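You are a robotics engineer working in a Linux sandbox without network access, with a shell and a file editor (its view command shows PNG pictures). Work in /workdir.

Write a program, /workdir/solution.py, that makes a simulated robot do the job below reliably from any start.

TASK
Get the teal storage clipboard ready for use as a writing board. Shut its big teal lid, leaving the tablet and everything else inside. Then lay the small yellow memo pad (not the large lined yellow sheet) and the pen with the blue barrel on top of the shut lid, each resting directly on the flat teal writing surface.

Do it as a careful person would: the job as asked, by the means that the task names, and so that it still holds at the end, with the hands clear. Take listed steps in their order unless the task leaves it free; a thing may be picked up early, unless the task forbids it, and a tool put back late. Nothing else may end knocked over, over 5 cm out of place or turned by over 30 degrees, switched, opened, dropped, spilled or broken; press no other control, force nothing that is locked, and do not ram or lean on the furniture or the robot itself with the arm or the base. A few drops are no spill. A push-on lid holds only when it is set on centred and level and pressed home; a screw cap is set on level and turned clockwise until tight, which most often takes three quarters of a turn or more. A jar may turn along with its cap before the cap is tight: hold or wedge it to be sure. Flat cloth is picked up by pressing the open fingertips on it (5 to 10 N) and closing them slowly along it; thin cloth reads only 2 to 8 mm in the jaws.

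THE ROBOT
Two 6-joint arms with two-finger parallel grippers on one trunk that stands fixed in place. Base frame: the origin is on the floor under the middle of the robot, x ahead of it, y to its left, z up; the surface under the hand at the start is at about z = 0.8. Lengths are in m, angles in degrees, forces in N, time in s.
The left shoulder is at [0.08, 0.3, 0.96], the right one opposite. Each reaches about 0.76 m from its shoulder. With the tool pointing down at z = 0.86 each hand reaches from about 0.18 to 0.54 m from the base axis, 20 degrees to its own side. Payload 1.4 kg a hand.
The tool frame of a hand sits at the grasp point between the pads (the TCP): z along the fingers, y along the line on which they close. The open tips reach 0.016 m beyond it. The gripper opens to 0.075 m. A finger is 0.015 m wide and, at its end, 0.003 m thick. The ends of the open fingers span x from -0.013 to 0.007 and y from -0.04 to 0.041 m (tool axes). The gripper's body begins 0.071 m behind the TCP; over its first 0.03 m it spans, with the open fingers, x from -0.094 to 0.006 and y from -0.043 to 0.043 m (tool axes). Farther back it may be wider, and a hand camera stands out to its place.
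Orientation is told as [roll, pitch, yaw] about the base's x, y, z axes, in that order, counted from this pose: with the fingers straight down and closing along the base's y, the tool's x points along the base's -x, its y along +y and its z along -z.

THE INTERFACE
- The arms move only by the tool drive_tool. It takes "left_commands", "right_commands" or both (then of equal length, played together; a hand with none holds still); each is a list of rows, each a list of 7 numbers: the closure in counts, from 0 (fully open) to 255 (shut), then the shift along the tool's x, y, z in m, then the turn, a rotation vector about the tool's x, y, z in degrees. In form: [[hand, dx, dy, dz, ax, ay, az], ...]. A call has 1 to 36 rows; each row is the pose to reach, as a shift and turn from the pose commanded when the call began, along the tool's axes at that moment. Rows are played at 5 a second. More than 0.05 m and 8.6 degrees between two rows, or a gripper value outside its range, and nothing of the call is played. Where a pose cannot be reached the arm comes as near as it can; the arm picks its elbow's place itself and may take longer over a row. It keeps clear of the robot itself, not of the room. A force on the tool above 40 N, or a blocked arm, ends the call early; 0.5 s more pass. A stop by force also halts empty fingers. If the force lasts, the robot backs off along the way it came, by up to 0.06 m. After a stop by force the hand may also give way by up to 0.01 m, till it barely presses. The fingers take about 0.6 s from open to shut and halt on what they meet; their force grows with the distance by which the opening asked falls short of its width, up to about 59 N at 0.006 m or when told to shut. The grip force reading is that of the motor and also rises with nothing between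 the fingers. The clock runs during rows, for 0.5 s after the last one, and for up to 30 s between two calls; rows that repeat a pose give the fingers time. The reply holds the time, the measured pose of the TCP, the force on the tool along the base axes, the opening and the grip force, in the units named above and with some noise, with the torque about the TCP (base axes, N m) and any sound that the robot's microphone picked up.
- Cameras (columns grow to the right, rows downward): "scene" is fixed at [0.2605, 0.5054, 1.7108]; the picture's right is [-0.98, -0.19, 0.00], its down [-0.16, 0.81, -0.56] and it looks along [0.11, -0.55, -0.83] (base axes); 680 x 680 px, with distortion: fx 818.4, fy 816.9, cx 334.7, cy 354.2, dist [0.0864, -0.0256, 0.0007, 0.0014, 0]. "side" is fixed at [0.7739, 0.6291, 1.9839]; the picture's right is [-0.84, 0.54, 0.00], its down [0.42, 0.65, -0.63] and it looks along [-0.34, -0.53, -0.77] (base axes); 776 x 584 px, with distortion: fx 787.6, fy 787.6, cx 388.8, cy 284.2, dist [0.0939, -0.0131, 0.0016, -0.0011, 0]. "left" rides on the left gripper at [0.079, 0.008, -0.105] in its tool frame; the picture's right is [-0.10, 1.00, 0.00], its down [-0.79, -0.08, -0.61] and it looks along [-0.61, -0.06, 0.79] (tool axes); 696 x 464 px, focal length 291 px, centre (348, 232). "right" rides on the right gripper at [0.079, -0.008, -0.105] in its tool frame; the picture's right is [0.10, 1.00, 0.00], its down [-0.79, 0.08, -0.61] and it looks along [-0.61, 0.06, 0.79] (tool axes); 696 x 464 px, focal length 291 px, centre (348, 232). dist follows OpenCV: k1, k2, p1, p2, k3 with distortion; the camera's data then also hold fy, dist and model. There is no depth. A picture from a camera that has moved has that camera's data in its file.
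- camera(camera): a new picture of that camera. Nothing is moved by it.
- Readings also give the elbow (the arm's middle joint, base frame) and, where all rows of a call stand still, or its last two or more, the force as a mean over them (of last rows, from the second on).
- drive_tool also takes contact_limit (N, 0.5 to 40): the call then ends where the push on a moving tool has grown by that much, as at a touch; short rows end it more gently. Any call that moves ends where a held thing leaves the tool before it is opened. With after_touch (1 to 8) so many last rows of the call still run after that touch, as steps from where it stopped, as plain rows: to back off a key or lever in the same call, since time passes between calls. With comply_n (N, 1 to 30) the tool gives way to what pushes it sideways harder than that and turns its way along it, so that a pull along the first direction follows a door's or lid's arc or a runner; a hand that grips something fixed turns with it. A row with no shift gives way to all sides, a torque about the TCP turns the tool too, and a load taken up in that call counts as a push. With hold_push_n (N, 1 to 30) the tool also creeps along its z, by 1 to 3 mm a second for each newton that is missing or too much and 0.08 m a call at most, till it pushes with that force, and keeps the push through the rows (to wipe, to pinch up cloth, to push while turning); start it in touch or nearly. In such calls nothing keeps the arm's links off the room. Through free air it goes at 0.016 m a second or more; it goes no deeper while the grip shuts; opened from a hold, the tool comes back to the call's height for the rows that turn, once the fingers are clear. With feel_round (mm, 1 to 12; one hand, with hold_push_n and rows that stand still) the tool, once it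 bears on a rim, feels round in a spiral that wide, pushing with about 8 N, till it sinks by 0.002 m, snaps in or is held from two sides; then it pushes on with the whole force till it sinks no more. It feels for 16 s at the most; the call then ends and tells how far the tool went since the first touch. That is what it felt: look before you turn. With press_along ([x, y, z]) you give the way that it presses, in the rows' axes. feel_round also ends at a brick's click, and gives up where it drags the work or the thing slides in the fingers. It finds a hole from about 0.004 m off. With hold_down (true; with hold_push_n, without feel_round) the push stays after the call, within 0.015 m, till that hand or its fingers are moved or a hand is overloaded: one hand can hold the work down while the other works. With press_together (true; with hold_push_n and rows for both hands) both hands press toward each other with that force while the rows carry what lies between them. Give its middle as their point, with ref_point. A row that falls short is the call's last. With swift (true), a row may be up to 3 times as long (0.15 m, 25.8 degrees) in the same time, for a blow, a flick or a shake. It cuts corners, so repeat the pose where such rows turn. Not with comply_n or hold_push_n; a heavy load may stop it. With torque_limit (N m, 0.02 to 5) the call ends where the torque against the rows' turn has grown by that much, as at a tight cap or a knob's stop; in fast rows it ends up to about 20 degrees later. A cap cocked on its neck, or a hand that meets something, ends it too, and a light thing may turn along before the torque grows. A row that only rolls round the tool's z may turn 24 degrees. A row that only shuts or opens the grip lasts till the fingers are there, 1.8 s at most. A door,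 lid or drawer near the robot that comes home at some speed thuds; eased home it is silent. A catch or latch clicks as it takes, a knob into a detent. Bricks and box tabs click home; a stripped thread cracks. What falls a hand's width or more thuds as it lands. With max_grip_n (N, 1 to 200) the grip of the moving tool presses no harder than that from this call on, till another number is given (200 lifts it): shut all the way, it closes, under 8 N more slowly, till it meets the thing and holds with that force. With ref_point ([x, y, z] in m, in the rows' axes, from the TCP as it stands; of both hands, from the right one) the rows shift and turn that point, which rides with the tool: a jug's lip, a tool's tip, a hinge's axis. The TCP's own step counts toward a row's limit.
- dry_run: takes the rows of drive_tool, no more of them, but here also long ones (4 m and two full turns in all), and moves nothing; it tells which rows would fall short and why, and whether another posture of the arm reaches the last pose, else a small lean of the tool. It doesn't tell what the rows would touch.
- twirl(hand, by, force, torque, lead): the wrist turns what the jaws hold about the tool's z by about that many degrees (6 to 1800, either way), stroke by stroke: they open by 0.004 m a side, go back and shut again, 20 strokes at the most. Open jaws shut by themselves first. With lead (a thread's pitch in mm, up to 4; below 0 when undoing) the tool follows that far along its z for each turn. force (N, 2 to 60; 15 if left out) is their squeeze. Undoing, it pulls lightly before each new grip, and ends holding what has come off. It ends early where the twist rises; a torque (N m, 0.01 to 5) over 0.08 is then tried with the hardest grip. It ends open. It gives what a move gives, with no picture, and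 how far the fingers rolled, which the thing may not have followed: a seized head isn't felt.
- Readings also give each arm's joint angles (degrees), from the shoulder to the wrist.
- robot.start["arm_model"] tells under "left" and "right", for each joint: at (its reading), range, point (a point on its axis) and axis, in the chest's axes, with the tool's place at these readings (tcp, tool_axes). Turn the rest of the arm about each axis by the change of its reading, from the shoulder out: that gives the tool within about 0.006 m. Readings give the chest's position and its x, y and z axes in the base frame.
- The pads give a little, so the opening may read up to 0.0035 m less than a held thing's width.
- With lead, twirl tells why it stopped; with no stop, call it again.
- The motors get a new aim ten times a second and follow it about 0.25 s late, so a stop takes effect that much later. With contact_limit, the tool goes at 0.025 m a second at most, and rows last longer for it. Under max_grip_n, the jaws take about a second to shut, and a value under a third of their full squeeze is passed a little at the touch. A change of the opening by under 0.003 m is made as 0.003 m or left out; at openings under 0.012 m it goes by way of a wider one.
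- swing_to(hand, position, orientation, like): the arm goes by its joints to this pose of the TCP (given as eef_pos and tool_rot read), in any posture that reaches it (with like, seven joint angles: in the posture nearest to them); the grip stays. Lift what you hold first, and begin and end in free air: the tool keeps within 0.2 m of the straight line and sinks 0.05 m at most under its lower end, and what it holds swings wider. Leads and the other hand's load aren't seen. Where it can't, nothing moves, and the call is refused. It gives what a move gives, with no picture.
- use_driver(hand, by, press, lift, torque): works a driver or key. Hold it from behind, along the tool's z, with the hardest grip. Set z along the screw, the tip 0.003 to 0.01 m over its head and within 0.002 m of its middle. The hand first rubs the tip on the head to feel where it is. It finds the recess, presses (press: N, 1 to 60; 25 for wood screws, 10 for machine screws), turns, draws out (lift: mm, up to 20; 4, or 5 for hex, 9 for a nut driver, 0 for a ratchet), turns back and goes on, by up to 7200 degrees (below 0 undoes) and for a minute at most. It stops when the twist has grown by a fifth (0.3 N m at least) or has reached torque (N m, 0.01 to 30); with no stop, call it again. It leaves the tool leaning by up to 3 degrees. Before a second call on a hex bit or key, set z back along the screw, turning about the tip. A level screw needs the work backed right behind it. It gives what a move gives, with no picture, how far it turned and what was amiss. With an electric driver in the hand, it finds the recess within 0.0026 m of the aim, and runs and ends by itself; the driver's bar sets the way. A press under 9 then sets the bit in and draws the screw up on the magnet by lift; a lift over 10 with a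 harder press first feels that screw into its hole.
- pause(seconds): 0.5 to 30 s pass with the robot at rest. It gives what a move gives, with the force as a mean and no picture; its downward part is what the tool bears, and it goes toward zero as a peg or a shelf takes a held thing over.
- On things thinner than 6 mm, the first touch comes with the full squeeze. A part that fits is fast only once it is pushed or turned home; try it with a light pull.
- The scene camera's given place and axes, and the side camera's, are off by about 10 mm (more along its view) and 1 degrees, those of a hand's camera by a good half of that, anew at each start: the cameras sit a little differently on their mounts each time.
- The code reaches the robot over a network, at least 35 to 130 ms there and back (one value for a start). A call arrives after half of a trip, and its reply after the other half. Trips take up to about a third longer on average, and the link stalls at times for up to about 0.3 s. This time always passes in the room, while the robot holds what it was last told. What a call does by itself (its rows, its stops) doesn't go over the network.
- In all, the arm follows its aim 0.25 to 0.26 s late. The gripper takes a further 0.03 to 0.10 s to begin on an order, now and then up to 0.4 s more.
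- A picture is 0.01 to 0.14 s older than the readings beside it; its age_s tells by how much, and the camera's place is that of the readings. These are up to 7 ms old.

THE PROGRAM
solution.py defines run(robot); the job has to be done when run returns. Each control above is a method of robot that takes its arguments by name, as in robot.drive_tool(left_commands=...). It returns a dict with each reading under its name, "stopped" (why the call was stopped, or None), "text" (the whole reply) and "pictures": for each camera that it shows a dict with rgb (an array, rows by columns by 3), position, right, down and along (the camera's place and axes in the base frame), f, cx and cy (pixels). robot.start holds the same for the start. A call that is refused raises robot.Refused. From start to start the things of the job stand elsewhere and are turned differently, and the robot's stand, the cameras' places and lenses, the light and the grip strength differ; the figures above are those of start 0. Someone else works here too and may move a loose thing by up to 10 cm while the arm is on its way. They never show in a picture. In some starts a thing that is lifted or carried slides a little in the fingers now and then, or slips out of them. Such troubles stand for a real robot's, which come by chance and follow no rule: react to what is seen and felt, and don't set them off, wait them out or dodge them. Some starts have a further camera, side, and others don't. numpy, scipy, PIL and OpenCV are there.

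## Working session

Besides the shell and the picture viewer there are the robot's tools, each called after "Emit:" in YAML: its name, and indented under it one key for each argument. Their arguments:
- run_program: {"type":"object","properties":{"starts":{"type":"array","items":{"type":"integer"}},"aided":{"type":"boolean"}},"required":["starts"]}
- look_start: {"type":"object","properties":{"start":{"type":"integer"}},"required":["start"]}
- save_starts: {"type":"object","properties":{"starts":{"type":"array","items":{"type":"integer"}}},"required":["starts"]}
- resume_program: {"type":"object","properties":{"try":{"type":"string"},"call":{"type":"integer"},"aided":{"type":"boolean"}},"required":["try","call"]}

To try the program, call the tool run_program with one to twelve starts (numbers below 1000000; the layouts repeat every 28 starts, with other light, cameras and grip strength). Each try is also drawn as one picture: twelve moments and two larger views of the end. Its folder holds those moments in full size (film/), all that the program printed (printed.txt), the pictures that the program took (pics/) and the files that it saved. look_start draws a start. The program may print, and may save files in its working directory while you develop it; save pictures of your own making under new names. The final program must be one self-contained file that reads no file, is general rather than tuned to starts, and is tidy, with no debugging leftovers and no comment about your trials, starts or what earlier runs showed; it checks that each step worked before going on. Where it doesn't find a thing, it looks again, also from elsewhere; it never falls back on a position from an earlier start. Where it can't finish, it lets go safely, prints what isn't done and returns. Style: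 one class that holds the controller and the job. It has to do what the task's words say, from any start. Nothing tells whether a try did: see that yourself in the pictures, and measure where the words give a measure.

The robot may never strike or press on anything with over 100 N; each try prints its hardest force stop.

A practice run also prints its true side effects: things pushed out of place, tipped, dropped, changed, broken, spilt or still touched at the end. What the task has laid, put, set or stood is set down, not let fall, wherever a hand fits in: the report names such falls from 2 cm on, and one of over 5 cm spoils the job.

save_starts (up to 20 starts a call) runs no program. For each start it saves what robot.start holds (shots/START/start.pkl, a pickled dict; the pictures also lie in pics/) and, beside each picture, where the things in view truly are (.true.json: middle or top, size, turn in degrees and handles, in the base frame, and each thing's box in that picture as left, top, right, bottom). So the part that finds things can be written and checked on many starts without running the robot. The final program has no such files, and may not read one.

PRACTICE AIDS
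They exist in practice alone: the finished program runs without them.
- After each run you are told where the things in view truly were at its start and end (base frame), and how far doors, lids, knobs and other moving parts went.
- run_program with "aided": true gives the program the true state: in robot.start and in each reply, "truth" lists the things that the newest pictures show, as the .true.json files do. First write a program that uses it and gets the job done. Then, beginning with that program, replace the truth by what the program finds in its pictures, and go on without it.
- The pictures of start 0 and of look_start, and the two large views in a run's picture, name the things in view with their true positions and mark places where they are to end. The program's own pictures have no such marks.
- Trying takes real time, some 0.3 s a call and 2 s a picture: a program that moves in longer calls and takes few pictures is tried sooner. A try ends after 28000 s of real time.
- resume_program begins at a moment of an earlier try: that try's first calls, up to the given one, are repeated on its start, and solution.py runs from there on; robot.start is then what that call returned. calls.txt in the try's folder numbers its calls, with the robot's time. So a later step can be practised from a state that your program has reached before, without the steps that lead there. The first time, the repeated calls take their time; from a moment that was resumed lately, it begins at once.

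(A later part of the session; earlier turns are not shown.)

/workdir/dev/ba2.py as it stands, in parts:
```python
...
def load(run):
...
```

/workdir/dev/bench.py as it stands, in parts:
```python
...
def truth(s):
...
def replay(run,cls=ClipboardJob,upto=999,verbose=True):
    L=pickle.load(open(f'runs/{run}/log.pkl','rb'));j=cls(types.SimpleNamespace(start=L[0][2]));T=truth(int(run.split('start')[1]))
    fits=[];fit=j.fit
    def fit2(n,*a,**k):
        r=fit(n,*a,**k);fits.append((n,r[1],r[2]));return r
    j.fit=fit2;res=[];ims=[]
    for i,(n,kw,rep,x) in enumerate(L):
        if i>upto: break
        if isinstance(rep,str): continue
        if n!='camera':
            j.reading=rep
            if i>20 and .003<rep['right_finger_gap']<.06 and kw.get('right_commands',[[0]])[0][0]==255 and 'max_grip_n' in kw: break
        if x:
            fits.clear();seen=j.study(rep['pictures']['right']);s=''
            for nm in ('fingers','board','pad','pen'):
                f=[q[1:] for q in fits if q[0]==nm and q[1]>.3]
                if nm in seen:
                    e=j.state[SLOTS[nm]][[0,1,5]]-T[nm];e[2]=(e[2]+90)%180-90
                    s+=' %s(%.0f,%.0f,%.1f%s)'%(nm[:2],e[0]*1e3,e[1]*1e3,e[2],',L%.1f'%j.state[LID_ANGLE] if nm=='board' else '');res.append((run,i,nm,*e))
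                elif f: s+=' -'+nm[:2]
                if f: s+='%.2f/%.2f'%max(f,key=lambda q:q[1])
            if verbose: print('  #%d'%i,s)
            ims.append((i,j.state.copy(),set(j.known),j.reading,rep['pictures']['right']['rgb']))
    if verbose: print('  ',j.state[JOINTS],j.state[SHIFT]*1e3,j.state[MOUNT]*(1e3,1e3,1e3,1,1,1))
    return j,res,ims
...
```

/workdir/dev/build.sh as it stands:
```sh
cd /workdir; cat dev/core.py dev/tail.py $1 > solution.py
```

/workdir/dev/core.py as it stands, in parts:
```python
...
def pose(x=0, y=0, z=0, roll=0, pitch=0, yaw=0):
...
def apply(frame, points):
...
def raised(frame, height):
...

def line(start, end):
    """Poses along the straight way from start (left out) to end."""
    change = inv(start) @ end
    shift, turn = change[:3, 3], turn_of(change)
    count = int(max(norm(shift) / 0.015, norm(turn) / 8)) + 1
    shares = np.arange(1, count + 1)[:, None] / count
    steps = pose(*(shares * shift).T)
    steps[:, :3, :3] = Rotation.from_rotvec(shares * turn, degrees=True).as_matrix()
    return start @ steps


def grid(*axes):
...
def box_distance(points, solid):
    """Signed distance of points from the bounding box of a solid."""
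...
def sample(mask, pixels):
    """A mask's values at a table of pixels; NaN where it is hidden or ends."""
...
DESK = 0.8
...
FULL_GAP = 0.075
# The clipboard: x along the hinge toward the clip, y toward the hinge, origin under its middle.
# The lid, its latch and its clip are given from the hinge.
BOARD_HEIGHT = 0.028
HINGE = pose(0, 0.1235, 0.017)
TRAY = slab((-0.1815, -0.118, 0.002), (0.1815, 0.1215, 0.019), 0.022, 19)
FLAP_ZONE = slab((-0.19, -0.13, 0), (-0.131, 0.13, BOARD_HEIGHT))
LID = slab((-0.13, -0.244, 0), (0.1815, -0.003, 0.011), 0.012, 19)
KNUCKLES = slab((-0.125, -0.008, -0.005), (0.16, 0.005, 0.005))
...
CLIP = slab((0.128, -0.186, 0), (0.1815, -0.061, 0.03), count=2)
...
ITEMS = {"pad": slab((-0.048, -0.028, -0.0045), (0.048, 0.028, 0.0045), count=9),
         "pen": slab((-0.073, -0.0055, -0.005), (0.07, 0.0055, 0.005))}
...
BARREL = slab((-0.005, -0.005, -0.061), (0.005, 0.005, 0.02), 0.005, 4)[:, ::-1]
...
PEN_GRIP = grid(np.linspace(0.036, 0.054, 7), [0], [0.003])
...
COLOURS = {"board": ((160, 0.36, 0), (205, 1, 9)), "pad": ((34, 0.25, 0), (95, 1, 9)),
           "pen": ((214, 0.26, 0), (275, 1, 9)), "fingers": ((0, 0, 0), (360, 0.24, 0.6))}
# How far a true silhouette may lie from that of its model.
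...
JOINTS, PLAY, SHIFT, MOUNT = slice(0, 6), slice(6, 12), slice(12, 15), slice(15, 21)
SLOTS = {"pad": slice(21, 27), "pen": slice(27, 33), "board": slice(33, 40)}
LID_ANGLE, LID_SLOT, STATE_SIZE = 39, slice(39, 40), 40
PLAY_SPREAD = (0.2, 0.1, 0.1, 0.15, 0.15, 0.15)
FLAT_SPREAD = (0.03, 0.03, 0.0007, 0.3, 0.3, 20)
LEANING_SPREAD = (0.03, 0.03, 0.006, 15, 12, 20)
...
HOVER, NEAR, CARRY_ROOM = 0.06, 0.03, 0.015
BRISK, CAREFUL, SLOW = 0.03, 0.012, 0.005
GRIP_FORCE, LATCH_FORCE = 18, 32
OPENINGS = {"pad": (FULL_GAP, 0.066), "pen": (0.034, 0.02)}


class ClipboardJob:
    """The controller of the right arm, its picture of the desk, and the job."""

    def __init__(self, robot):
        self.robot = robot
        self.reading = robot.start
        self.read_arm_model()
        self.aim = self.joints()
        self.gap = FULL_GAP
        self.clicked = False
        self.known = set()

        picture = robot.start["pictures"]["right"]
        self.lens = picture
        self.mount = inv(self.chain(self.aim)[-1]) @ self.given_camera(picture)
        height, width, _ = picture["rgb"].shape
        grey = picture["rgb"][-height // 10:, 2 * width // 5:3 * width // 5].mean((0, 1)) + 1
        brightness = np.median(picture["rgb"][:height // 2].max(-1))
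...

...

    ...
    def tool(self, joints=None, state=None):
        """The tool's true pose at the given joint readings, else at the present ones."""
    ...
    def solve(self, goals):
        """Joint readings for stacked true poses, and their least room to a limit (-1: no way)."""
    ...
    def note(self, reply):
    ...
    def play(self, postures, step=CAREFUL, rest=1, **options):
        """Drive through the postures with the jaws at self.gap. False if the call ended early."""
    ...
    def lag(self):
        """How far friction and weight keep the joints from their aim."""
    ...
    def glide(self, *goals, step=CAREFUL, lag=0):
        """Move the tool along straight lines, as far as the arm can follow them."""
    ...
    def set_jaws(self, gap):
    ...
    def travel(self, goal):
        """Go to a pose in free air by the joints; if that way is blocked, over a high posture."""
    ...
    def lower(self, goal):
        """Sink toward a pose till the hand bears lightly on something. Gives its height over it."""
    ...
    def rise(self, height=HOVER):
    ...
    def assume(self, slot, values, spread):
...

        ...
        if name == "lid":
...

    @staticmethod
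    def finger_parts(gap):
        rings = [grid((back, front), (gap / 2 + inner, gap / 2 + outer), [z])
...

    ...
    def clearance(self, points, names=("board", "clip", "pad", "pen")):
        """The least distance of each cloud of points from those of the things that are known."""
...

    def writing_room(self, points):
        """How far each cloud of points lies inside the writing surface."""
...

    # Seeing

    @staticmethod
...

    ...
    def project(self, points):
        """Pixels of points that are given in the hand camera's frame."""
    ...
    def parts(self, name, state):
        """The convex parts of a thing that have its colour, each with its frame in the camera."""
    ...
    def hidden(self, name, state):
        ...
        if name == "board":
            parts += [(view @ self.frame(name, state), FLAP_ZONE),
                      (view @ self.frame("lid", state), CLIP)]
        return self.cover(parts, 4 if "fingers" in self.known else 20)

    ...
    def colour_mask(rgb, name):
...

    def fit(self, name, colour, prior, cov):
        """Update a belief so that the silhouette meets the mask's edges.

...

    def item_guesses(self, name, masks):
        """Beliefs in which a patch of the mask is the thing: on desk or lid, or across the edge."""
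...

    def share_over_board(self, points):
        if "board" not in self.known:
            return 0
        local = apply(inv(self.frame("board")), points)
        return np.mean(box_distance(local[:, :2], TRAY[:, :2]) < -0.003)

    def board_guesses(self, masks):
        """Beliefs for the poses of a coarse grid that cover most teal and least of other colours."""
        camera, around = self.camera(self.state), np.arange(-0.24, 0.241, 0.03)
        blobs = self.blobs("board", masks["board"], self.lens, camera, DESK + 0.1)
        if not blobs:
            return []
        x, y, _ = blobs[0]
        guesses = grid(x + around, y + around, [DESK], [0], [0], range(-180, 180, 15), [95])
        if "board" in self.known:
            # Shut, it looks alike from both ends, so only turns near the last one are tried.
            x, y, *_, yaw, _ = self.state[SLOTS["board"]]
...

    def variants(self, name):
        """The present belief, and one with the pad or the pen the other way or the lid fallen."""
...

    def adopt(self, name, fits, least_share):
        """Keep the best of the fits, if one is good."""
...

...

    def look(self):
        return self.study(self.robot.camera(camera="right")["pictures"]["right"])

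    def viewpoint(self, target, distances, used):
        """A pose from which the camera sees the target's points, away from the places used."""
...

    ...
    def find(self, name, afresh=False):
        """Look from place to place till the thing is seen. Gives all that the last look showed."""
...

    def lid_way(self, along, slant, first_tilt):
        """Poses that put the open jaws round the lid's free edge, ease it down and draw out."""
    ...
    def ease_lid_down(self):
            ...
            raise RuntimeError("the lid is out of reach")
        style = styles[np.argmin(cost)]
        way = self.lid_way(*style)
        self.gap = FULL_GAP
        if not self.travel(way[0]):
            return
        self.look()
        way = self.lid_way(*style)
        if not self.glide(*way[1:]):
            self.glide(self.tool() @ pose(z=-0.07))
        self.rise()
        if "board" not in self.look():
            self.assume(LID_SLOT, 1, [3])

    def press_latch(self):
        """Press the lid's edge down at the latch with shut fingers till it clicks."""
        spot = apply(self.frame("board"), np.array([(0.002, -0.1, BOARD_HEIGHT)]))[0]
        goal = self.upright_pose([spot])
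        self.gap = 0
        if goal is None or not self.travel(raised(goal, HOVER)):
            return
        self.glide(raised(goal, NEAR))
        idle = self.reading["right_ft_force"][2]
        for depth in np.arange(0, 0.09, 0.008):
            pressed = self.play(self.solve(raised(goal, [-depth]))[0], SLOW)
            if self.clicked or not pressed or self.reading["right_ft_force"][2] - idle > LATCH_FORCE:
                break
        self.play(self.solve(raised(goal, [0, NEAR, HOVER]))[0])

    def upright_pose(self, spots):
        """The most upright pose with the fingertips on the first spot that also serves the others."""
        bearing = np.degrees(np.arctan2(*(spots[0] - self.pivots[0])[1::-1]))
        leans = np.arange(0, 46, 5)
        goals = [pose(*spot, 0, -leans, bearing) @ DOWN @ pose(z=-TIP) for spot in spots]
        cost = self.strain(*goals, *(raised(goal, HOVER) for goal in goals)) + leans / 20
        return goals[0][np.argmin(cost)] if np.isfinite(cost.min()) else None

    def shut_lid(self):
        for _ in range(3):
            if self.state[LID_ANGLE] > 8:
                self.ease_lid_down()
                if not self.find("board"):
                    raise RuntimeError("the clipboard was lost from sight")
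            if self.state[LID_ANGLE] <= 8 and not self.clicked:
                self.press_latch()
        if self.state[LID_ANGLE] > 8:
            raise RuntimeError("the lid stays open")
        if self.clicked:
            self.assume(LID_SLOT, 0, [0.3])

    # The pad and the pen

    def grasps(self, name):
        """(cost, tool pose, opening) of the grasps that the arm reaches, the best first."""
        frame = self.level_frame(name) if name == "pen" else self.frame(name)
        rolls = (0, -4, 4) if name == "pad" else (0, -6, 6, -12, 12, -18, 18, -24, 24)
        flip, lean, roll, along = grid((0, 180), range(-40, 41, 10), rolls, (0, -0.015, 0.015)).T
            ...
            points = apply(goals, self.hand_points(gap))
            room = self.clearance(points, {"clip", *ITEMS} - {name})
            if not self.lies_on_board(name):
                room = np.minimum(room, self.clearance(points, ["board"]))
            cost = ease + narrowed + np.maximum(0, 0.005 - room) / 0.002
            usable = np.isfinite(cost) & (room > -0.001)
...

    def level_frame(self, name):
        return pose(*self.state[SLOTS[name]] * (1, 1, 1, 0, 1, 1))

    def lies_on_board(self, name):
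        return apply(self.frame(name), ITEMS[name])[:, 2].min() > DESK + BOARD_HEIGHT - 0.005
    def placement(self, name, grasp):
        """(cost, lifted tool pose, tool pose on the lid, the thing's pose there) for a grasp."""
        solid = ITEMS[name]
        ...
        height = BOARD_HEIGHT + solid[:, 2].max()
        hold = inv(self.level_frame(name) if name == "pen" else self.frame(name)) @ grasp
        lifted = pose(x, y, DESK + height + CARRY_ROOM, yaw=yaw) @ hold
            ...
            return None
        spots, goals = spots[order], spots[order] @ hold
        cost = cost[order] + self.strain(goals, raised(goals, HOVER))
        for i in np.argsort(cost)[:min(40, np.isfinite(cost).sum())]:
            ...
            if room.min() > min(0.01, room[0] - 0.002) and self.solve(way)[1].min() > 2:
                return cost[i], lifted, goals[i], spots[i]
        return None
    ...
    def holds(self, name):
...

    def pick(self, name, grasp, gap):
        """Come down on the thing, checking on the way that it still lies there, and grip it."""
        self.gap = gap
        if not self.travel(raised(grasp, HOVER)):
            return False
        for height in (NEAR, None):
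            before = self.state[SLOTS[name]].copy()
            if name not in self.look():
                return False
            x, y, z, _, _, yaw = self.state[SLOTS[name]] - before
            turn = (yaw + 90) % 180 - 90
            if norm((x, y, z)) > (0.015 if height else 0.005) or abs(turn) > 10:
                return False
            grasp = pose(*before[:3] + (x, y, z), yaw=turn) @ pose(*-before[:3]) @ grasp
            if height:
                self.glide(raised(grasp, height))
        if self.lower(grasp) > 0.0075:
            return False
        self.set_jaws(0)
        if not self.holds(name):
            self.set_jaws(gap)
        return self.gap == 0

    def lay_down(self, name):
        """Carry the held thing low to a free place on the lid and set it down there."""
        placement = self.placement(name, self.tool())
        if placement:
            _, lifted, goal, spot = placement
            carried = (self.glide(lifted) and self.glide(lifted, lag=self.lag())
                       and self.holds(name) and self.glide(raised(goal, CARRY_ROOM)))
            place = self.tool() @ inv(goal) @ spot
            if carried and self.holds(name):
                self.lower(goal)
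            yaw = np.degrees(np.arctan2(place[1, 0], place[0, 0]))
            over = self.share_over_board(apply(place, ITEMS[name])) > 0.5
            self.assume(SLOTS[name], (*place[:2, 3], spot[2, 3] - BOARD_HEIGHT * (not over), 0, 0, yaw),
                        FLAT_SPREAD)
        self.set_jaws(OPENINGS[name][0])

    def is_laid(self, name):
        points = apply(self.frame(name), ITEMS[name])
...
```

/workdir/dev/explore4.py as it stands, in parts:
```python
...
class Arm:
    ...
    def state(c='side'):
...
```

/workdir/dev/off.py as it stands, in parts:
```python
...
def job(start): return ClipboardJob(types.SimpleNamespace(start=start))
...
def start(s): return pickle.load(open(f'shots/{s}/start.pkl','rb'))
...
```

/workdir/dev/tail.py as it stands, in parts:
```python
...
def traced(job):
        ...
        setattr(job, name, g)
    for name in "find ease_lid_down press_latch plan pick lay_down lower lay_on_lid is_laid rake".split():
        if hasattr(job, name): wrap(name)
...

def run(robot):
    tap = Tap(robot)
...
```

```bash
cd /workdir && cp dev/core.py dev/core_v1.py && python3 - <<'E'
s=open('dev/core.py').read()
def between(a,b,new):
    global s
    i=s.index(a);k=s.index(b,i);s=s[:i]+new+s[k:]
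def rep(a,b):
    global s
    assert s.count(a)==1,(a,s.count(a));s=s.replace(a,b)
rep('(360, 0.24, 0.6)','(360, 0.31, 0.53)')
rep('GRIP_FORCE, LATCH_FORCE = 18, 32','GRIP_FORCE, LATCH_FORCE = 18, 29')
rep('''        self.known = set()

''','''        self.known = set()
        self.done = set()

''')
rep('''            parts += [(view @ self.frame(name, state), FLAP_ZONE),
                      (view @ self.frame("lid", state), CLIP)]
''','''            parts.append((view @ self.frame(name, state), FLAP_ZONE))
            if state[LID_ANGLE] < 45:
                parts.append((view @ self.frame("lid", state), CLIP))
''')
between('''    @staticmethod
    def blobs(''','''    def fit(''','''    def blobs(self, name, mask, picture, camera, level):
        """(x, y, yaw) on a level plane of the likeliest patches of a mask near the arm."""
        length, width = {"board": (0.4, 0.3), "pad": (0.1, 0.06), "pen": (0.085, 0.012)}[name]
        contours, _ = cv2.findContours((mask > 0.5).astype(np.uint8), cv2.RETR_EXTERNAL,
                                       cv2.CHAIN_APPROX_NONE)
        found = []
        for contour in contours:
            slopes = (contour[:, 0] + 0.5 - (picture["cx"], picture["cy"])) / picture["f"]
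            rays = np.c_[slopes, np.ones(len(slopes))] @ camera[:3, :3].T
            rays = rays[rays[:, 2] < -0.3]
            if len(rays) < 30:
                continue
            points = camera[:2, 3] + rays[:, :2] * (level - camera[2, 3]) / rays[:, 2:]
            middle, sides, yaw = cv2.minAreaRect(points.astype(np.float32))
            misfit = (abs(max(sides) - length) + abs(min(sides) - width)) / length
            likely = misfit < 0.8 or (name == "board" and max(sides) > 0.1)
            if likely and norm(middle - self.pivots[0, :2]) < 0.9:
                found.append((misfit, (*middle, yaw + 90 * (sides[1] > sides[0]))))
        return [place for _, place in sorted(found)[:3]]

''')
between('''    def item_guesses(''','''    def board_guesses(''','''    def item_guesses(self, name, masks, rests, spread):
        """Beliefs in which a patch of the mask is the thing, resting at one of some heights."""
        camera, hidden = self.camera(self.state), self.hidden(name, self.state)
        mask, dark = (np.where(hidden, np.float32("nan"), masks[key]) for key in (name, "fingers"))
        for z in DESK + np.array(rests) + ITEMS[name][:, 2].max():
            for x, y, yaw in self.blobs(name, mask, self.lens, camera, z):
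                frames = pose(x, y, z, yaw=[yaw, yaw + 180])
                if name == "pen":
                    frames = frames @ pose(-BARREL[:, 0].mean())
                    grips = sample(dark, self.project(apply(inv(camera) @ frames, PEN_GRIP)))
                    frames = [frames[np.argmax(np.nan_to_num(grips, nan=0.3).mean(1))]]
                for frame in frames:
                    yield self.belief(SLOTS[name], (*frame[:3, 3], 0, 0, yaw_of(frame)), spread)

''')
rep('''def line(start, end):''','''def yaw_of(frame):
    return np.degrees(np.arctan2(frame[1, 0], frame[0, 0]))


def line(start, end):''')
rep('''    # Seeing
''','''    def share_over_board(self, points):
        local = apply(inv(self.frame("board")), points)
        return np.mean(box_distance(local[:, :2], TRAY[:, :2]) < 0)

    def can_rest(self, name, state):
        """Whether a loose thing neither floats nor sticks in the clipboard or the desk."""
        points = apply(self.frame(name, state), ITEMS[name])
        low, high = points[:, 2].min() - DESK, points[:, 2].max() - DESK
        if low < -0.005 or self.clearance(points, ["board"]) < -0.005:
            return False
        if low > BOARD_HEIGHT - 0.005 and high < BOARD_HEIGHT + 0.015:
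            return self.share_over_board(points) > 0.4
        return low < 0.006 or self.share_over_board(points) > 0

    # Seeing
''')
between('''    def adopt(''','''    def look(self)''','''    def hypotheses(self, name, masks):
        """Groups of beliefs, the likeliest first: (bonus, least share in view, beliefs)."""
        if name == "fingers":
            yield 0, 0.3, self.variants(name)
        elif name in self.known:
            yield 0.12, 0.2 if name == "board" else 0.3, self.variants(name)
        if name == "board":
            yield 0, 0.36, self.board_guesses(masks)
        elif name in ITEMS:
            yield 0, 0.6, self.item_guesses(name, masks, (0, BOARD_HEIGHT), FLAT_SPREAD)
            yield -0.08, 0.6, self.item_guesses(name, masks, [BOARD_HEIGHT / 2], LEANING_SPREAD)

    def locate(self, name, masks):
        """Adopt the belief about a thing that fits a picture best. True if one fits well."""
        best, top = None, 0.7
        for bonus, least_share, beliefs in self.hypotheses(name, masks):
            for guess in beliefs:
                belief, share, match = self.fit(name, masks[name], *guess)
                possible = name not in ITEMS or self.can_rest(name, belief[0])
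                if possible and share > least_share and match + bonus > top:
                    best, top = belief, match + bonus
            if top > 0.92:
                break
        if best:
            self.state, self.cov = best
            self.known.add(name)
        return bool(best)

    def study(self, picture, names=("board", *ITEMS)):
        """Take in a picture of the hand camera. Gives the names of the things seen in it."""
        rgb = picture["rgb"] * self.white_balance
        masks = {name: self.colour_mask(rgb, name) for name in COLOURS}
        if "fingers" not in self.known:
            self.locate("fingers", masks)
        seen = {name for name in names if self.locate(name, masks)}
        self.assume(PLAY, 0, PLAY_SPREAD)
        return seen

''')
rep('''        return self.study(self.robot.camera(camera="right")["pictures"]["right"])
''','''        """The small things count only once the lid is shut and the camera's errors are known."""
        names = ("board", *ITEMS) if "lid" in self.done else ["board"]
        return self.study(self.robot.camera(camera="right")["pictures"]["right"], names)
''')
rep('def study(self, picture, names=("board", *ITEMS)):','def study(self, picture, names):')
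open('dev/core.py','w').write(s)
b=open('dev/bench.py').read()
b=b.replace("seen=j.study(rep['pictures']['right'])","seen=j.study(rep['pictures']['right'],[] if i==0 else ('board',*ITEMS) if j.clicked else ['board'])").replace("j.reading=rep\n","j.note(rep) if i else None\n").replace("q[1]>.3]","q[1]>.2]")
open('dev/bench.py','w').write(b)
E
python3 dev/bench.py 008_start9 009_start9 008_start1 008_start3 008_start4 008_start5 008_start8
```

```text
008_start9
  #0  -fi0.45/0.87
  #4  bo(-1,5,1.5,L91.0)0.53/0.96
  #6  bo(1,4,0.2,L91.4)0.51/0.90
  #8  bo(-1,4,1.0,L91.5)0.55/0.97
  #12  bo(-1,2,1.0,L0.9)0.46/0.97
  #14  bo(-1,2,0.6,L0.8)0.59/0.95
  #22  bo(-4,-0,0.3,L0.9)0.44/0.97 pa(-2,3,-0.1)1.00/0.96 pe(-6,13,-0.4)0.79/0.94
  #24  pa(0,1,0.3)1.00/0.94
  #26  pa(1,1,0.4)1.00/0.96
   [-0.012 -0.235  0.288  2.682  0.691  0.902] [-0.01   0.041  1.618] [ 3.827  1.391  3.794 -0.604 -0.268 -0.212]
009_start9
  #0  -fi0.45/0.87
  #4  bo(5,6,1.4,L91.4)0.53/0.95
  #6  bo(1,2,0.1,L91.5)0.62/0.92
  #8  bo(-2,3,0.9,L91.5)0.56/0.96
  #12  bo(-19,-12,3.4,L2.3)0.39/0.96
  #14  bo(-12,-12,3.5,L1.9)0.48/0.96
  #38  bo(-6,-11,2.8,L1.4)0.45/0.95
   [-0.017 -0.25  -0.158  2.835  0.553  0.897] [0.025 0.091 2.082] [ 3.958  1.461  4.348 -0.376 -0.286 -0.189]
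008_start1
  #0  -fi0.45/0.95
  #4  bo(-4,-2,0.7,L91.2)0.53/0.97
  #6  bo(-3,0,-0.8,L91.1)0.48/0.89
  #8  bo(-2,1,0.4,L91.0)0.53/0.98
  #12  bo(-3,-1,0.7,L0.8)0.44/0.95
  #14  bo(-5,-1,0.7,L0.8)0.54/0.98
  #24  bo(-7,-2,0.3,L0.7)0.22/0.92 pa(-1,2,-0.0)1.00/0.97
  #26  -bo0.21/0.94 pa(0,1,-0.1)1.00/0.96 -pe0.51/0.53
  #28  pa(61,-29,-1.9)0.72/0.99
  #31  pa(61,-29,-2.2)1.00/0.97 pe(-4,-1,0.5)1.00/0.87
  #33  pa(61,-28,-2.0)0.86/0.97
  #35  pa(61,-28,-1.9)1.00/0.98
   [ 0.001 -0.316  0.719  0.196 -0.054  0.26 ] [0.003 0.055 1.093] [ 6.014  0.181  7.921 -0.539 -0.255 -0.266]
008_start3
  #0  -fi0.44/0.86
  #4  bo(-6,-6,1.3,L91.1)0.48/0.96
  #6  bo(-1,-8,0.6,L91.2)0.60/0.98
  #8  bo(-1,-8,-0.0,L91.7)0.56/0.98
  #12  bo(-2,-6,-0.1,L0.5)0.39/0.96
  #14  bo(-2,-6,0.0,L0.5)0.46/0.90
  #22  bo(-2,-6,0.1,L0.5)0.20/0.98 pa(1,-1,0.7)1.00/0.99 pe(4,-4,1.5)1.00/0.97
  #24  bo(-2,-6,-0.1,L0.4)0.20/0.90 pa(1,-1,0.3)1.00/0.98 -pe0.23/0.99
  #26  -bo0.26/0.88 pa(1,-1,0.1)1.00/0.98
   [ 0.027 -0.221  0.292 -3.048 -0.063  1.921] [-0.045  0.007 -1.721] [-2.638 -0.515 -0.974  0.401  0.196  0.103]
008_start4
  #0  -fi0.43/0.96
  #4  -bo0.61/0.52
  #6  bo(1,-8,1.5,L92.1)0.64/0.96
  #8  bo(-1,-5,0.7,L91.3)0.56/0.95
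  #12  bo(-3,-4,1.3,L0.8)0.42/0.98
  #14  bo(-3,-4,1.3,L0.8)0.55/0.96
  #23  -bo0.21/0.87 pa(-4,-1,0.3)1.00/0.98
  #25  pa(-1,-2,-0.3)1.00/0.95
  #27  pa(-0,-3,-0.5)1.00/0.96
   [-0.04  -0.055  2.296  2.515 -0.162  5.007] [ 0.037  0.011 -0.904] [ 9.99   1.834 -6.719 -0.086 -0.2   -0.301]
008_start5
  #0  -fi0.43/0.98
  #4  bo(-18,10,-2.5,L90.5)0.45/0.95
  #6  bo(-10,3,-2.2,L90.1)0.47/0.84
  #8  bo(-6,0,-1.1,L90.7)0.56/0.98
  #12  bo(-7,-1,-0.0,L0.9)0.39/0.98
  #14  bo(-9,-2,0.2,L0.8)0.54/0.95
  #22  bo(-9,-2,0.3,L0.9)0.40/0.96 pa(-2,2,-0.3)1.00/0.89 -pe0.54/0.83
  #24  pa(-1,1,0.1)1.00/0.94 -pe0.59/0.94
  #26  pa(52,21,0.2)0.66/0.98 -pe0.48/0.96
  #29  bo(-6,-3,0.3,L0.7)0.32/0.95 pa(52,21,0.4)1.00/0.97 pe(-2,-3,1.2)1.00/0.87
  #31  -bo0.23/0.89 pa(52,21,0.4)1.00/0.97 pe(-2,-3,1.1)0.83/0.94
  #33  -bo0.21/0.88 pa(52,20,0.3)1.00/0.98 pe(-2,-4,1.2)0.73/0.94
   [ 0.082  0.253 -0.059 -2.229 -0.281  0.602] [-0.148  0.279 -2.373] [ 3.59   3.32  -3.151  0.029 -0.002  0.049]
008_start8
  #0  -fi0.48/0.89
  #4  bo(4,-1,3.9,L92.3)0.64/0.93
  #6  bo(5,-4,1.3,L91.6)0.50/0.93
  #8  bo(3,-4,1.1,L91.5)0.56/0.92
  #12  bo(0,-2,1.2,L1.2)0.40/0.98
  #14  bo(1,-1,1.1,L1.0)0.60/0.98
  #22  bo(-2,-3,0.2,L1.0)0.28/0.92 pa(2,-0,0.2)1.00/0.98 pe(-3,-0,0.9)1.00/0.95
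  #24  bo(-2,-4,0.1,L0.9)0.22/0.93 pa(-55,15,0.2)0.70/1.00 pe(-2,-1,0.3)0.92/0.96
  #27  bo(-1,-3,0.1,L0.7)0.38/0.96 pa(-55,16,0.3)1.00/0.98 pe(-2,-1,0.4)1.00/0.96
  #29  bo(-2,-3,0.1,L0.8)0.32/0.94 pa(-56,16,0.3)1.00/0.96 pe(-2,-1,0.2)0.63/0.90
  #31  bo(-2,-3,0.1,L0.8)0.23/0.97 pa(-56,16,0.3)1.00/0.98 pe(-2,-1,0.1)0.56/0.88
   [-0.033 -0.307  0.191  5.602  0.283  4.965] [0.119 0.099 0.763] [-9.976 -7.856  3.159 -0.022  0.018  0.219]
```

```bash
cd /workdir && cat > dev/t7.py <<'E'
from bench import *
runs=sys.argv[1:]
for run in runs:
    L=pickle.load(open(f'runs/{run}/log.pkl','rb'));T=truth(int(run.split('start')[1]));out=[]
    for i,(n,kw,rep,x) in enumerate(L[:10]):
        if not x or i==0 or x[0][LID_ANGLE]<45 and 'board' in x[1]: continue
        j=job(L[0][2]);j.study(L[0][2]['pictures']['right'],[]);j.reading=x[2]
        rgb=rep['pictures']['right']['rgb']*j.white_balance;masks={n:j.colour_mask(rgb,n) for n in COLOURS};s='%s #%d'%(run,i)
        for g in j.board_guesses(masks):
            b,sh,m=j.fit('board',masks['board'],*g);e=g[0][SLOTS['board']][[0,1,5]]-T['board']
            s+='  (%.0f,%.0f,%.0f)%.2f'%(e[0]*1e3,e[1]*1e3,e[2],m)
        print(s)
E
python3 dev/t7.py 008_start9 009_start9 008_start1 008_start3 008_start4 008_start5 008_start8 009_start4 009_start5
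```

```text
008_start9 #4  (-61,159,-44)0.30  (59,9,16)0.94  (29,39,1)0.95  (-1,9,1)0.96
008_start9 #6  (26,55,1)0.89  (26,85,1)0.56  (26,115,1)0.49  (-4,85,1)0.87
008_start9 #8  (36,39,16)0.96  (36,9,16)0.97  (36,9,1)0.97  (36,39,1)0.96
009_start9 #4  (-61,158,-44)0.30  (29,38,1)0.95  (59,8,16)0.94  (-1,8,1)0.95
009_start9 #6  (-8,10,1)0.96  (52,-20,16)0.94  (22,40,1)0.94  (22,10,1)0.95
009_start9 #8  (13,48,1)0.96  (13,48,-14)0.95  (43,18,1)0.95  (13,18,1)0.96
008_start1 #4  (-30,38,-14)0.95  (-60,98,-29)0.53  (-30,68,-14)0.93  (-0,8,1)0.97
008_start1 #6  (-62,21,-14)0.88  (-32,-9,1)0.93  (-32,21,-14)0.90  (-2,-9,1)0.92
008_start1 #8  (26,3,16)0.98  (26,33,-14)0.97  (56,3,1)0.97  (26,3,1)0.98
008_start3 #4  (-12,54,-14)0.94  (-42,54,-14)0.93  (-12,-6,1)0.96  (-12,84,1)0.71
008_start3 #6  (-8,44,1)0.96  (-38,14,-14)0.97  (-38,-16,-14)0.97  (-8,-16,1)0.98
008_start3 #8  (-7,-34,16)0.97  (23,-34,1)0.97  (-7,-4,-14)0.98  (-7,-34,1)0.98
008_start4 #4  (10,125,1)0.51  (-20,125,-14)0.47  (10,155,-14)0.50  (10,125,-14)0.52
008_start4 #6  (48,-6,16)0.94  (-42,24,-14)0.95  (18,-6,1)0.96  (18,24,1)0.95
008_start4 #8  (40,49,1)0.94  (10,49,-14)0.95  (-50,49,-14)0.60  (-20,49,-14)0.95
008_start5 #4  (-93,118,-44)0.37  (-33,88,-14)0.66  (-63,88,-29)0.54  (-33,58,-14)0.95
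008_start5 #6  (-35,-38,1)0.95  (55,-38,16)0.91  (-35,-68,1)0.77  (-5,-38,1)0.96
008_start5 #8  (3,-6,-14)0.97  (33,-6,1)0.97  (3,-36,1)0.97  (3,-6,1)0.97
008_start8 #4  (18,16,1)0.93  (-12,106,-14)0.67  (-12,76,-14)0.90  (18,46,1)0.91
008_start8 #6  (8,106,-29)0.25  (-22,106,-29)0.26  (68,16,16)0.79  (38,16,1)0.83
008_start8 #8  (78,109,-14)0.36  (-72,109,-29)0.30  (48,169,-29)0.27  (48,109,-14)0.41
009_start4 #4  (44,129,1)0.48  (14,159,-14)0.50  (14,129,1)0.51  (14,129,-14)0.51
009_start4 #6  (-10,-4,1)0.98  (50,-4,16)0.96  (20,-4,1)0.98  (20,26,1)0.97
009_start4 #8  (11,82,-14)0.92  (41,22,1)0.94  (11,52,-14)0.95  (11,22,1)0.95
009_start5 #4  (-38,28,-14)0.97  (-8,-2,1)0.99  (-68,88,-29)0.54  (-38,58,-14)0.95
009_start5 #7  (-43,24,-29)0.94  (-43,-6,-14)0.95  (-13,54,-14)0.94  (-13,24,-14)0.96
009_start5 #9  (-93,24,-29)0.45  (27,-66,16)0.89  (-63,-36,-14)0.90  (-3,-36,1)0.95
```

```bash
cd /workdir && cat > dev/ed.py <<'E'
class Ed:
    def __init__(s,f='dev/core.py'): s.f=f;s.s=open(f).read()
    def between(s,a,b,new):
        assert s.s.count(a)==1,(a,s.s.count(a));i=s.s.index(a);k=s.s.index(b,i+1);s.s=s.s[:i]+new+s.s[k:]
    def rep(s,a,b):
        assert s.s.count(a)==1,(a,s.s.count(a));s.s=s.s.replace(a,b)
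    def save(s): open(s.f,'w').write(s.s)
E
python3 - <<'E'
import sys;sys.path.insert(0,'dev');from ed import Ed
e=Ed()
e.between('''    def board_guesses(''','''        face = grid(''','''    def board_guesses(self, masks):
        """Beliefs for those poses of a coarse grid that best cover the teal and the tablet."""
        camera, around = self.camera(self.state), np.arange(-0.24, 0.241, 0.03)
        blobs = self.blobs("board", masks["board"], self.lens, camera, DESK + 0.1)
        if not blobs:
            return []
        places = blobs[0][0] + around, blobs[0][1] + around, [DESK], [0], [0]
        guesses = [] if "lid" in self.done else [grid(*places, range(-180, 180, 15), [95])]
        if "board" in self.known:
            # Shut, it looks alike from both ends, so only turns near the last one are tried.
            yaws = yaw_of(self.frame("board")) + np.arange(-30, 31, 15)
            guesses.append(grid(*places, yaws, [0]))
        guesses = np.vstack(guesses)
        gain = 2 * masks["board"] + 1.5 * masks["tablet"] - 1
        gain = np.where(self.hidden("desk", self.state), 0, gain)[::8, ::8]
''')
e.rep('''        return [self.belief(SLOTS["board"], guess, FLAT_SPREAD + (10,))
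''','''        return [self.belief(SLOTS["board"], guess, FLAT_SPREAD + (1 + guess[6] / 10,))
''')
e.between('COLOURS = {','# How far a true','''COLOURS = {"board": ((160, 0.36, 0), (205, 1, 9)),
           "pad": ((34, 0.25, 0), (95, 1, 9)),
           "pen": ((214, 0.26, 0), (275, 1, 9)),
           "tablet": ((0, 0, 0), (360, 0.36, 0.15)),
           "fingers": ((0, 0, 0), (360, 0.31, 0.53))}
''')
e.rep('self.hidden("pad", self.state)','self.hidden("desk", self.state)')
e.save()
E
python3 dev/t7.py 008_start9 009_start9 008_start1 008_start3 008_start4 008_start5 008_start8 009_start4 009_start5
```

```text
008_start9 #4  (29,9,16)0.95  (59,9,16)0.94  (29,39,1)0.95  (-1,9,1)0.96
008_start9 #6  (-4,55,-14)0.88  (-4,85,1)0.87  (56,55,16)0.88  (26,55,1)0.89
008_start9 #8  (36,39,16)0.96  (36,9,16)0.97  (36,9,1)0.97  (36,39,1)0.96
009_start9 #4  (29,8,1)0.96  (-1,8,1)0.95  (29,38,1)0.95  (59,8,16)0.94
009_start9 #6  (-8,10,1)0.96  (52,10,16)0.94  (52,-20,16)0.94  (22,10,1)0.95
009_start9 #8  (13,48,1)0.96  (13,18,16)0.95  (43,18,1)0.95  (13,18,1)0.96
008_start1 #4  (-30,68,-14)0.93  (-0,38,1)0.96  (-0,-22,1)0.97  (-0,8,1)0.97
008_start1 #6  (-2,-9,-14)0.92  (58,-9,1)0.89  (28,-9,1)0.92  (-2,-9,1)0.92
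008_start1 #8  (56,3,16)0.97  (56,3,1)0.97  (26,3,16)0.98  (26,3,1)0.98
008_start3 #4  (-12,24,1)0.96  (-42,54,-14)0.93  (-12,54,-14)0.94  (-12,-6,1)0.96
008_start3 #6  (-38,14,-14)0.97  (-38,-16,-14)0.97  (-8,44,1)0.96  (-8,-16,1)0.98
008_start3 #8  (23,-34,16)0.97  (23,-34,1)0.97  (-7,-34,16)0.97  (-7,-34,1)0.98
008_start4 #4  (-20,125,-29)0.41  (10,155,-14)0.50  (40,125,1)0.47  (10,125,-14)0.52
008_start4 #6  (48,-36,16)0.94  (48,24,16)0.94  (18,24,1)0.95  (48,-6,16)0.94
008_start4 #8  (40,49,-14)0.93  (10,49,-14)0.95  (70,49,1)0.89  (40,49,1)0.94
008_start5 #4  (27,-62,16)0.94  (-3,-2,1)0.99  (-3,-32,1)0.98  (-33,58,-14)0.95
008_start5 #6  (25,-68,16)0.91  (55,-8,16)0.89  (-5,-38,1)0.96  (55,-38,16)0.91
008_start5 #8  (33,-6,16)0.97  (33,-6,1)0.97  (3,-36,1)0.97  (3,-6,1)0.98
008_start8 #4  (18,16,1)0.93  (-12,76,-14)0.90  (48,16,16)0.91  (18,46,1)0.92
008_start8 #6  (8,16,1)0.91  (38,16,16)0.83  (68,16,16)0.79  (38,16,1)0.83
008_start8 #8  (18,109,-29)0.42  (-12,109,-29)0.24  (78,109,-14)0.36  (48,109,-14)0.41
009_start4 #4  (14,129,1)0.51  (44,129,1)0.48  (-16,129,-29)0.44  (14,129,-14)0.51
009_start4 #6  (50,-34,16)0.96  (20,-4,1)0.98  (20,26,1)0.97  (50,-4,16)0.96
009_start4 #8  (71,52,1)0.89  (11,52,-14)0.95  (41,22,1)0.94  (11,22,1)0.95
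009_start5 #4  (-8,58,-14)0.95  (-38,58,-14)0.95  (-8,-32,1)0.99  (-8,-2,1)0.99
009_start5 #7  (-43,24,-29)0.94  (17,-6,1)0.98  (-13,-6,-14)0.96  (-13,24,-14)0.96
009_start5 #9  (27,-66,16)0.89  (57,-66,16)0.88  (57,-36,16)0.88  (-3,-36,1)0.95
```

```bash
cd /workdir && python3 - <<'E'
import sys;sys.path.insert(0,'dev');from ed import Ed
e=Ed()
e.rep('''            middle, sides, yaw = cv2.minAreaRect(points.astype(np.float32))
''','''            middle = np.median(points, axis=0)
            _, sides, yaw = cv2.minAreaRect(points.astype(np.float32))
''')
e.between('''    # The lid

''','''    def lid_way(''','''    # The lid

    def lid_is_up(self):
        return self.state[LID_ANGLE] > 8

''')
e.between('''        style = styles[np.argmin(cost)]''','''    def upright_pose(''','''        style = styles[np.argmin(cost)]
        self.gap = FULL_GAP
        if not (self.travel(self.lid_way(*style)[0]) and self.is_still_there("board", 0.025)):
            return
        if not self.glide(*self.lid_way(*style)[1:]):
            self.glide(self.tool() @ pose(z=-0.07))
        self.rise()
        if "board" not in self.look():
            self.assume(LID_SLOT, 1, [2])

    def touch(self, goal):
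        """The height at which the hand comes to rest under a light push that is always the same."""
        self.play(self.solve(raised(goal, [NEAR]))[0])
        self.play(self.solve(raised(goal, [-0.007]))[0], SLOW, rest=2)
        return self.tool()[2, 3]

    def press(self, goal, excess):
        """Push down harder and harder, till the force is by some excess over that at a click."""
        limit = LATCH_FORCE
        for depth in np.arange(0.014, 0.1, 0.007):
            pressed = self.play(self.solve(raised(goal, [-depth]))[0], SLOW)
            force = self.reading["right_ft_force"][2]
            if self.clicked:
                limit = min(limit, force + excess)
            if not pressed or force > limit:
                break

    def press_latch(self):
        """Press the lid home with shut fingers. The latch clicks a little before it takes."""
        spot = apply(self.frame("board"), np.array([(0.002, -0.1, BOARD_HEIGHT)]))[0]
        goal = self.upright_pose([spot])
        self.gap = 0
        if goal is None or not self.travel(raised(goal, HOVER)):
            return False
        ajar = self.touch(goal)
        for excess in (10, LATCH_FORCE):
            self.press(goal, excess)
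            stays_down = self.touch(goal) < ajar - 0.0015
            if stays_down and self.clicked:
                break
        self.rise()
        return stays_down or self.clicked

''')
e.between('''    def shut_lid(''','''    # The pad and the pen''','''    def shut_lid(self):
        for _ in range(6):
            if not self.find("board", afresh=True):
                raise RuntimeError("the clipboard was lost from sight")
            if self.lid_is_up():
                self.ease_lid_down()
            elif self.press_latch():
                self.assume(LID_SLOT, 0, [0.3])
                self.done.add("lid")
                return
        raise RuntimeError("the lid does not shut")

''')
e.rep('''    def viewpoint(''','''    def is_still_there(self, name, tolerance):
        before = self.frame(name)
        if name not in self.look():
            return False
        change = inv(before) @ self.frame(name)
        return norm(change[:3, 3]) < tolerance and abs(change[0, 0]) > np.cos(np.radians(10))

    def viewpoint(''')
e.between('''    def pick(self''','''def run(robot)''','''    def pick(self, name, grasp, gap):
        """Come down on the thing, checking on the way that it still lies there, and grip it."""
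        self.gap = gap
        if not self.travel(raised(grasp, HOVER)):
            return False
        for tolerance, height in ((0.015, NEAR), (0.005, None)):
            before = self.frame(name)
            if not self.is_still_there(name, tolerance):
                return False
            turn = (yaw_of(self.frame(name)) - yaw_of(before) + 90) % 180 - 90
            grasp = pose(*self.frame(name)[:3, 3], yaw=turn) @ pose(*-before[:3, 3]) @ grasp
            if height:
                self.glide(raised(grasp, height))
        if self.lower(grasp) > 0.0075:
            return False
        self.set_jaws(0)
        if not self.holds(name):
            self.set_jaws(gap)
        return self.gap == 0

    def carry(self, name):
        """Take the held thing low over a free place on the lid, for as long as it stays held."""
        placement = self.placement(name, self.tool())
        if placement is None:
            return
        _, lifted, goal = placement
        if self.glide(lifted) and self.glide(lifted, lag=self.lag()) and self.holds(name):
            if self.glide(raised(goal, CARRY_ROOM)) and self.holds(name):
                self.glide(raised(goal, CARRY_ROOM), lag=self.lag())

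    def set_down(self, name, hold):
        """Set the thing, if it is still held, on whatever is under it, and open the jaws."""
        place = self.tool() @ inv(hold)
        over_board = self.share_over_board(apply(place, ITEMS[name])) > 0
        height = DESK + BOARD_HEIGHT * over_board + ITEMS[name][:, 2].max()
        rest = (*place[:2, 3], height, 0, 0, yaw_of(place))
        if self.holds(name) and place[2, 3] > height + 0.003:
            self.lower(pose(*rest) @ hold)
        self.assume(SLOTS[name], rest, FLAT_SPREAD)
        self.set_jaws(OPENINGS[name][0])

    def rake(self, name):
        """Drag a thing that the jaws cannot get round into the open with the shut fingertips."""
        points = apply(self.frame(name), ITEMS[name])
        top = self.frame(name)[:3, 3] + (0, 0, ITEMS[name][:, 2].max())
        ways = apply(pose(yaw=range(0, 360, 15)), grid((0.015, 0.03, 0.05), [0], [0]))
        moved = points + ways[:, :, None]
        room = self.clearance(moved, self.neighbours(name))
        if self.lies_on_board(name):
            room = np.minimum(room, self.writing_room(moved))
        cost = norm(top + ways[:, -1] - self.home_tool[:3, 3], axis=1)
        way = ways[np.argmin(cost - 2 * np.minimum(room, 0.03).sum(1)), -1]
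        goal = self.upright_pose([top, top + way])
        self.gap = 0
        if goal is not None and self.travel(raised(goal, HOVER)):
            self.glide(raised(goal, NEAR))
            self.lower(goal)
            self.glide(pose(*way) @ raised(self.tool(), -0.004), step=SLOW, lag=self.lag())

    def is_laid(self, name):
        points = apply(self.frame(name), ITEMS[name])
        return (self.lies_on_board(name) and points[:, 2].max() < DESK + BOARD_HEIGHT + 0.015
                and self.writing_room(points) > 0.004
                and self.clearance(points, self.neighbours(name)) > 0.001)

    def handle(self, name):
        """One attempt to bring a thing onto the lid, or at least to where it can be gripped."""
        plan = self.plan(name)
        if plan is None:
            self.rake(name)
        elif self.pick(name, *plan):
            hold = inv(self.grasp_frame(name)) @ self.tool()
            try:
                self.carry(name)
            finally:
                self.set_down(name, hold)
        self.rise()

    def lay_things(self):
        """Work till the lid, and both things on it, have been seen since the last touch."""
        attempts = dict.fromkeys(ITEMS, 0)
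        while True:
            seen = self.find("board")
            if not seen:
                raise RuntimeError("the clipboard was lost from sight")
            # A thing that keeps failing lets the other go first.
            for name in sorted(ITEMS, key=lambda name: attempts[name] // 4):
                if not (name in seen and self.is_laid(name) or self.find(name)):
                    continue
                if self.is_laid(name):
                    self.done.add(name)
                elif attempts[name] < 12:
                    break
            else:
                return
            attempts[name] += 1
            self.done -= set(ITEMS)
            self.handle(name)

    # The job

    def move_left_hand_aside(self):
        rows = [[0, 0.01 * k, 0.025 * k, -0.012 * k, 0, 0, -4 * k] for k in range(1, 5)]
        self.note(self.robot.drive_tool(left_commands=rows))

    def work(self):
        self.study(self.robot.start["pictures"]["right"], [])
        self.move_left_hand_aside()
        if not self.find("board"):
            raise RuntimeError("the clipboard was not found")
        self.shut_lid()
        self.lay_things()

    def withdraw(self):
        if self.gap < FULL_GAP:
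            self.set_jaws(FULL_GAP)
            self.rise()
        self.travel(raised(self.home_tool, 0.1))

    def run(self):
        for stage in (self.work, self.withdraw):
            try:
                stage()
            except (RuntimeError, self.robot.Refused) as trouble:
                print("Stopped:", trouble)
        left = [step for name, step in STEPS.items() if name not in self.done]
        print("Not done: " + "; ".join(left) if left else "The clipboard is ready.")


''')
e.rep('''OPENINGS = {"pad": (FULL_GAP, 0.066), "pen": (0.034, 0.02)}
''','''OPENINGS = {"pad": (FULL_GAP, 0.066), "pen": (0.034, 0.02)}

STEPS = {"lid": "shutting the lid", "pad": "laying the memo pad on the lid",
         "pen": "laying the blue pen on the lid"}
''')
e.rep('''        frame = self.level_frame(name) if name == "pen" else self.frame(name)
''','''        frame = self.grasp_frame(name)
''')
e.rep('''            room = self.clearance(points, {"clip", *ITEMS} - {name})
            if not self.lies_on_board(name):
                room = np.minimum(room, self.clearance(points, ["board"]))
''','''            room = self.clearance(points, self.neighbours(name))
''')
e.between('''    def level_frame(''','''    def lies_on_board''','''    def grasp_frame(self, name):
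        """A thing's frame, leaving out how far the pen has rolled."""
        return pose(*self.state[SLOTS[name]] * (1, 1, 1, name != "pen", 1, 1))

    def neighbours(self, name):
        others = {"clip", *ITEMS} - {name}
        return others if self.lies_on_board(name) else others | {"board"}

''')
e.rep('''        """(cost, lifted tool pose, tool pose on the lid, the thing's pose there) for a grasp."""''','''        """(cost, lifted tool pose, tool pose on the lid) for a grasp; None if there is no way."""''')
e.rep('''inv(self.level_frame(name) if name == "pen" else self.frame(name)) @ grasp''','''inv(self.grasp_frame(name)) @ grasp''')
e.rep('''        spots, goals = spots[order], spots[order] @ hold
''','''        goals = spots[order] @ hold
''')
e.rep("return cost[i], lifted, goals[i], spots[i]","return cost[i], lifted, goals[i]")
e.save()
t=open('dev/tail.py').read()
t=t.replace("plan pick lay_down lower lay_on_lid is_laid rake","touch plan pick carry set_down lower handle rake stay")
open('dev/tail.py','w').write(t)
E
python3 dev/t7.py 008_start4 008_start8 009_start4; python3 dev/bench.py 008_start8 | tail -7; sh dev/build.sh
```

```text
008_start4 #4  (17,82,1)0.71  (-13,112,-14)0.49  (47,82,1)0.68  (17,112,-14)0.50
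008_start4 #6  (22,-29,16)0.95  (22,31,1)0.95  (22,1,1)0.96  (52,1,16)0.94
008_start4 #8  (8,64,-14)0.94  (68,34,1)0.90  (8,34,1)0.96  (38,34,1)0.94
008_start8 #4  (-1,66,-14)0.91  (29,66,1)0.90  (29,36,1)0.92  (-1,36,1)0.93
008_start8 #6  (71,7,16)0.78  (41,37,1)0.81  (11,7,1)0.92  (41,7,1)0.83
008_start8 #8  (-6,64,-14)0.89  (-6,34,1)0.90  (54,34,1)0.89  (24,34,1)0.90
009_start4 #4  (18,52,1)0.82  (48,82,1)0.66  (18,82,1)0.71  (18,112,-14)0.50
009_start4 #6  (56,2,31)0.95  (26,2,1)0.97  (26,32,1)0.96  (56,2,16)0.95
009_start4 #8  (7,64,-14)0.95  (67,34,1)0.91  (7,34,1)0.96  (37,34,1)0.94
  #14  bo(-0,-1,1.1,L1.0)0.60/0.98
  #22  bo(-3,-3,0.3,L1.0)0.28/0.92 pa(1,-0,0.3)1.00/0.98 pe(-3,-0,1.0)1.00/0.95
  #24  bo(-3,-4,0.2,L0.9)0.22/0.93 pa(-55,16,0.3)0.70/1.00 pe(-2,-1,0.4)0.92/0.96
  #27  bo(-2,-3,0.1,L0.7)0.38/0.96 pa(-55,16,0.3)1.00/0.98 pe(-2,-1,0.4)1.00/0.96
  #29  bo(-2,-3,0.1,L0.8)0.32/0.94 pa(-56,16,0.3)1.00/0.96 pe(-3,-1,0.2)0.63/0.90
  #31  bo(-2,-3,0.1,L0.8)0.23/0.97 pa(-56,17,0.3)1.00/0.98 pe(-3,-0,0.1)0.56/0.88
   [ 0.011 -0.311  0.176  5.618  0.281  4.971] [-0.056  0.186  0.759] [-9.97  -7.862  3.155 -0.023  0.016  0.22 ]
```

```bash
cd /workdir && python3 - <<'E'
import sys;sys.path.insert(0,'dev');from ed import Ed
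e=Ed()
e.rep('np.arange(-0.24, 0.241, 0.03)','np.arange(-0.4, 0.41, 0.04)')
e.save()
E
python3 dev/t7.py 008_start9 009_start9 008_start1 008_start3 008_start4 008_start5 008_start8 009_start4 009_start5 | sed 's/([-0-9,]*)//g' | paste - - -; sh dev/build.sh
```

```text
008_start9 #4  0.94  0.95  0.93  0.96	008_start9 #6  0.92  0.90  0.91  0.92	008_start9 #8  0.97  0.97  0.96  0.97
009_start9 #4  0.59  0.95  0.93  0.95	009_start9 #6  0.91  0.96  0.95  0.95	009_start9 #8  0.96  0.95  0.96  0.95
008_start1 #4  0.82  0.95  0.97  0.96	008_start1 #6  0.93  0.91  0.89  0.93	008_start1 #8  0.97  0.96  0.99  0.98
008_start3 #4  0.95  0.94  0.96  0.96	008_start3 #6  0.98  0.96  0.97  0.97	008_start3 #8  0.94  0.97  0.96  0.97
008_start4 #4  0.79  0.64  0.51  0.54	008_start4 #6  0.93  0.96  0.94  0.95	008_start4 #8  0.89  0.95  0.95  0.93
008_start5 #4  0.63  0.99  0.96  0.94	008_start5 #6  0.96  0.89  0.89  0.90	008_start5 #8  0.95  0.97  0.97  0.97
008_start8 #4  0.91  0.90  0.92  0.93	008_start8 #6  0.33  0.85  0.78  0.87	008_start8 #8  0.89  0.84  0.91  0.91
009_start4 #4  0.62  0.71  0.78  0.54	009_start4 #6  0.96  0.97  0.95  0.96	009_start4 #8  0.95  0.90  0.94  0.95
009_start5 #4  0.65  0.96  0.96  0.99	009_start5 #7  0.95  0.97  0.59  0.96	009_start5 #9  0.95  0.88  0.90  0.88
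```

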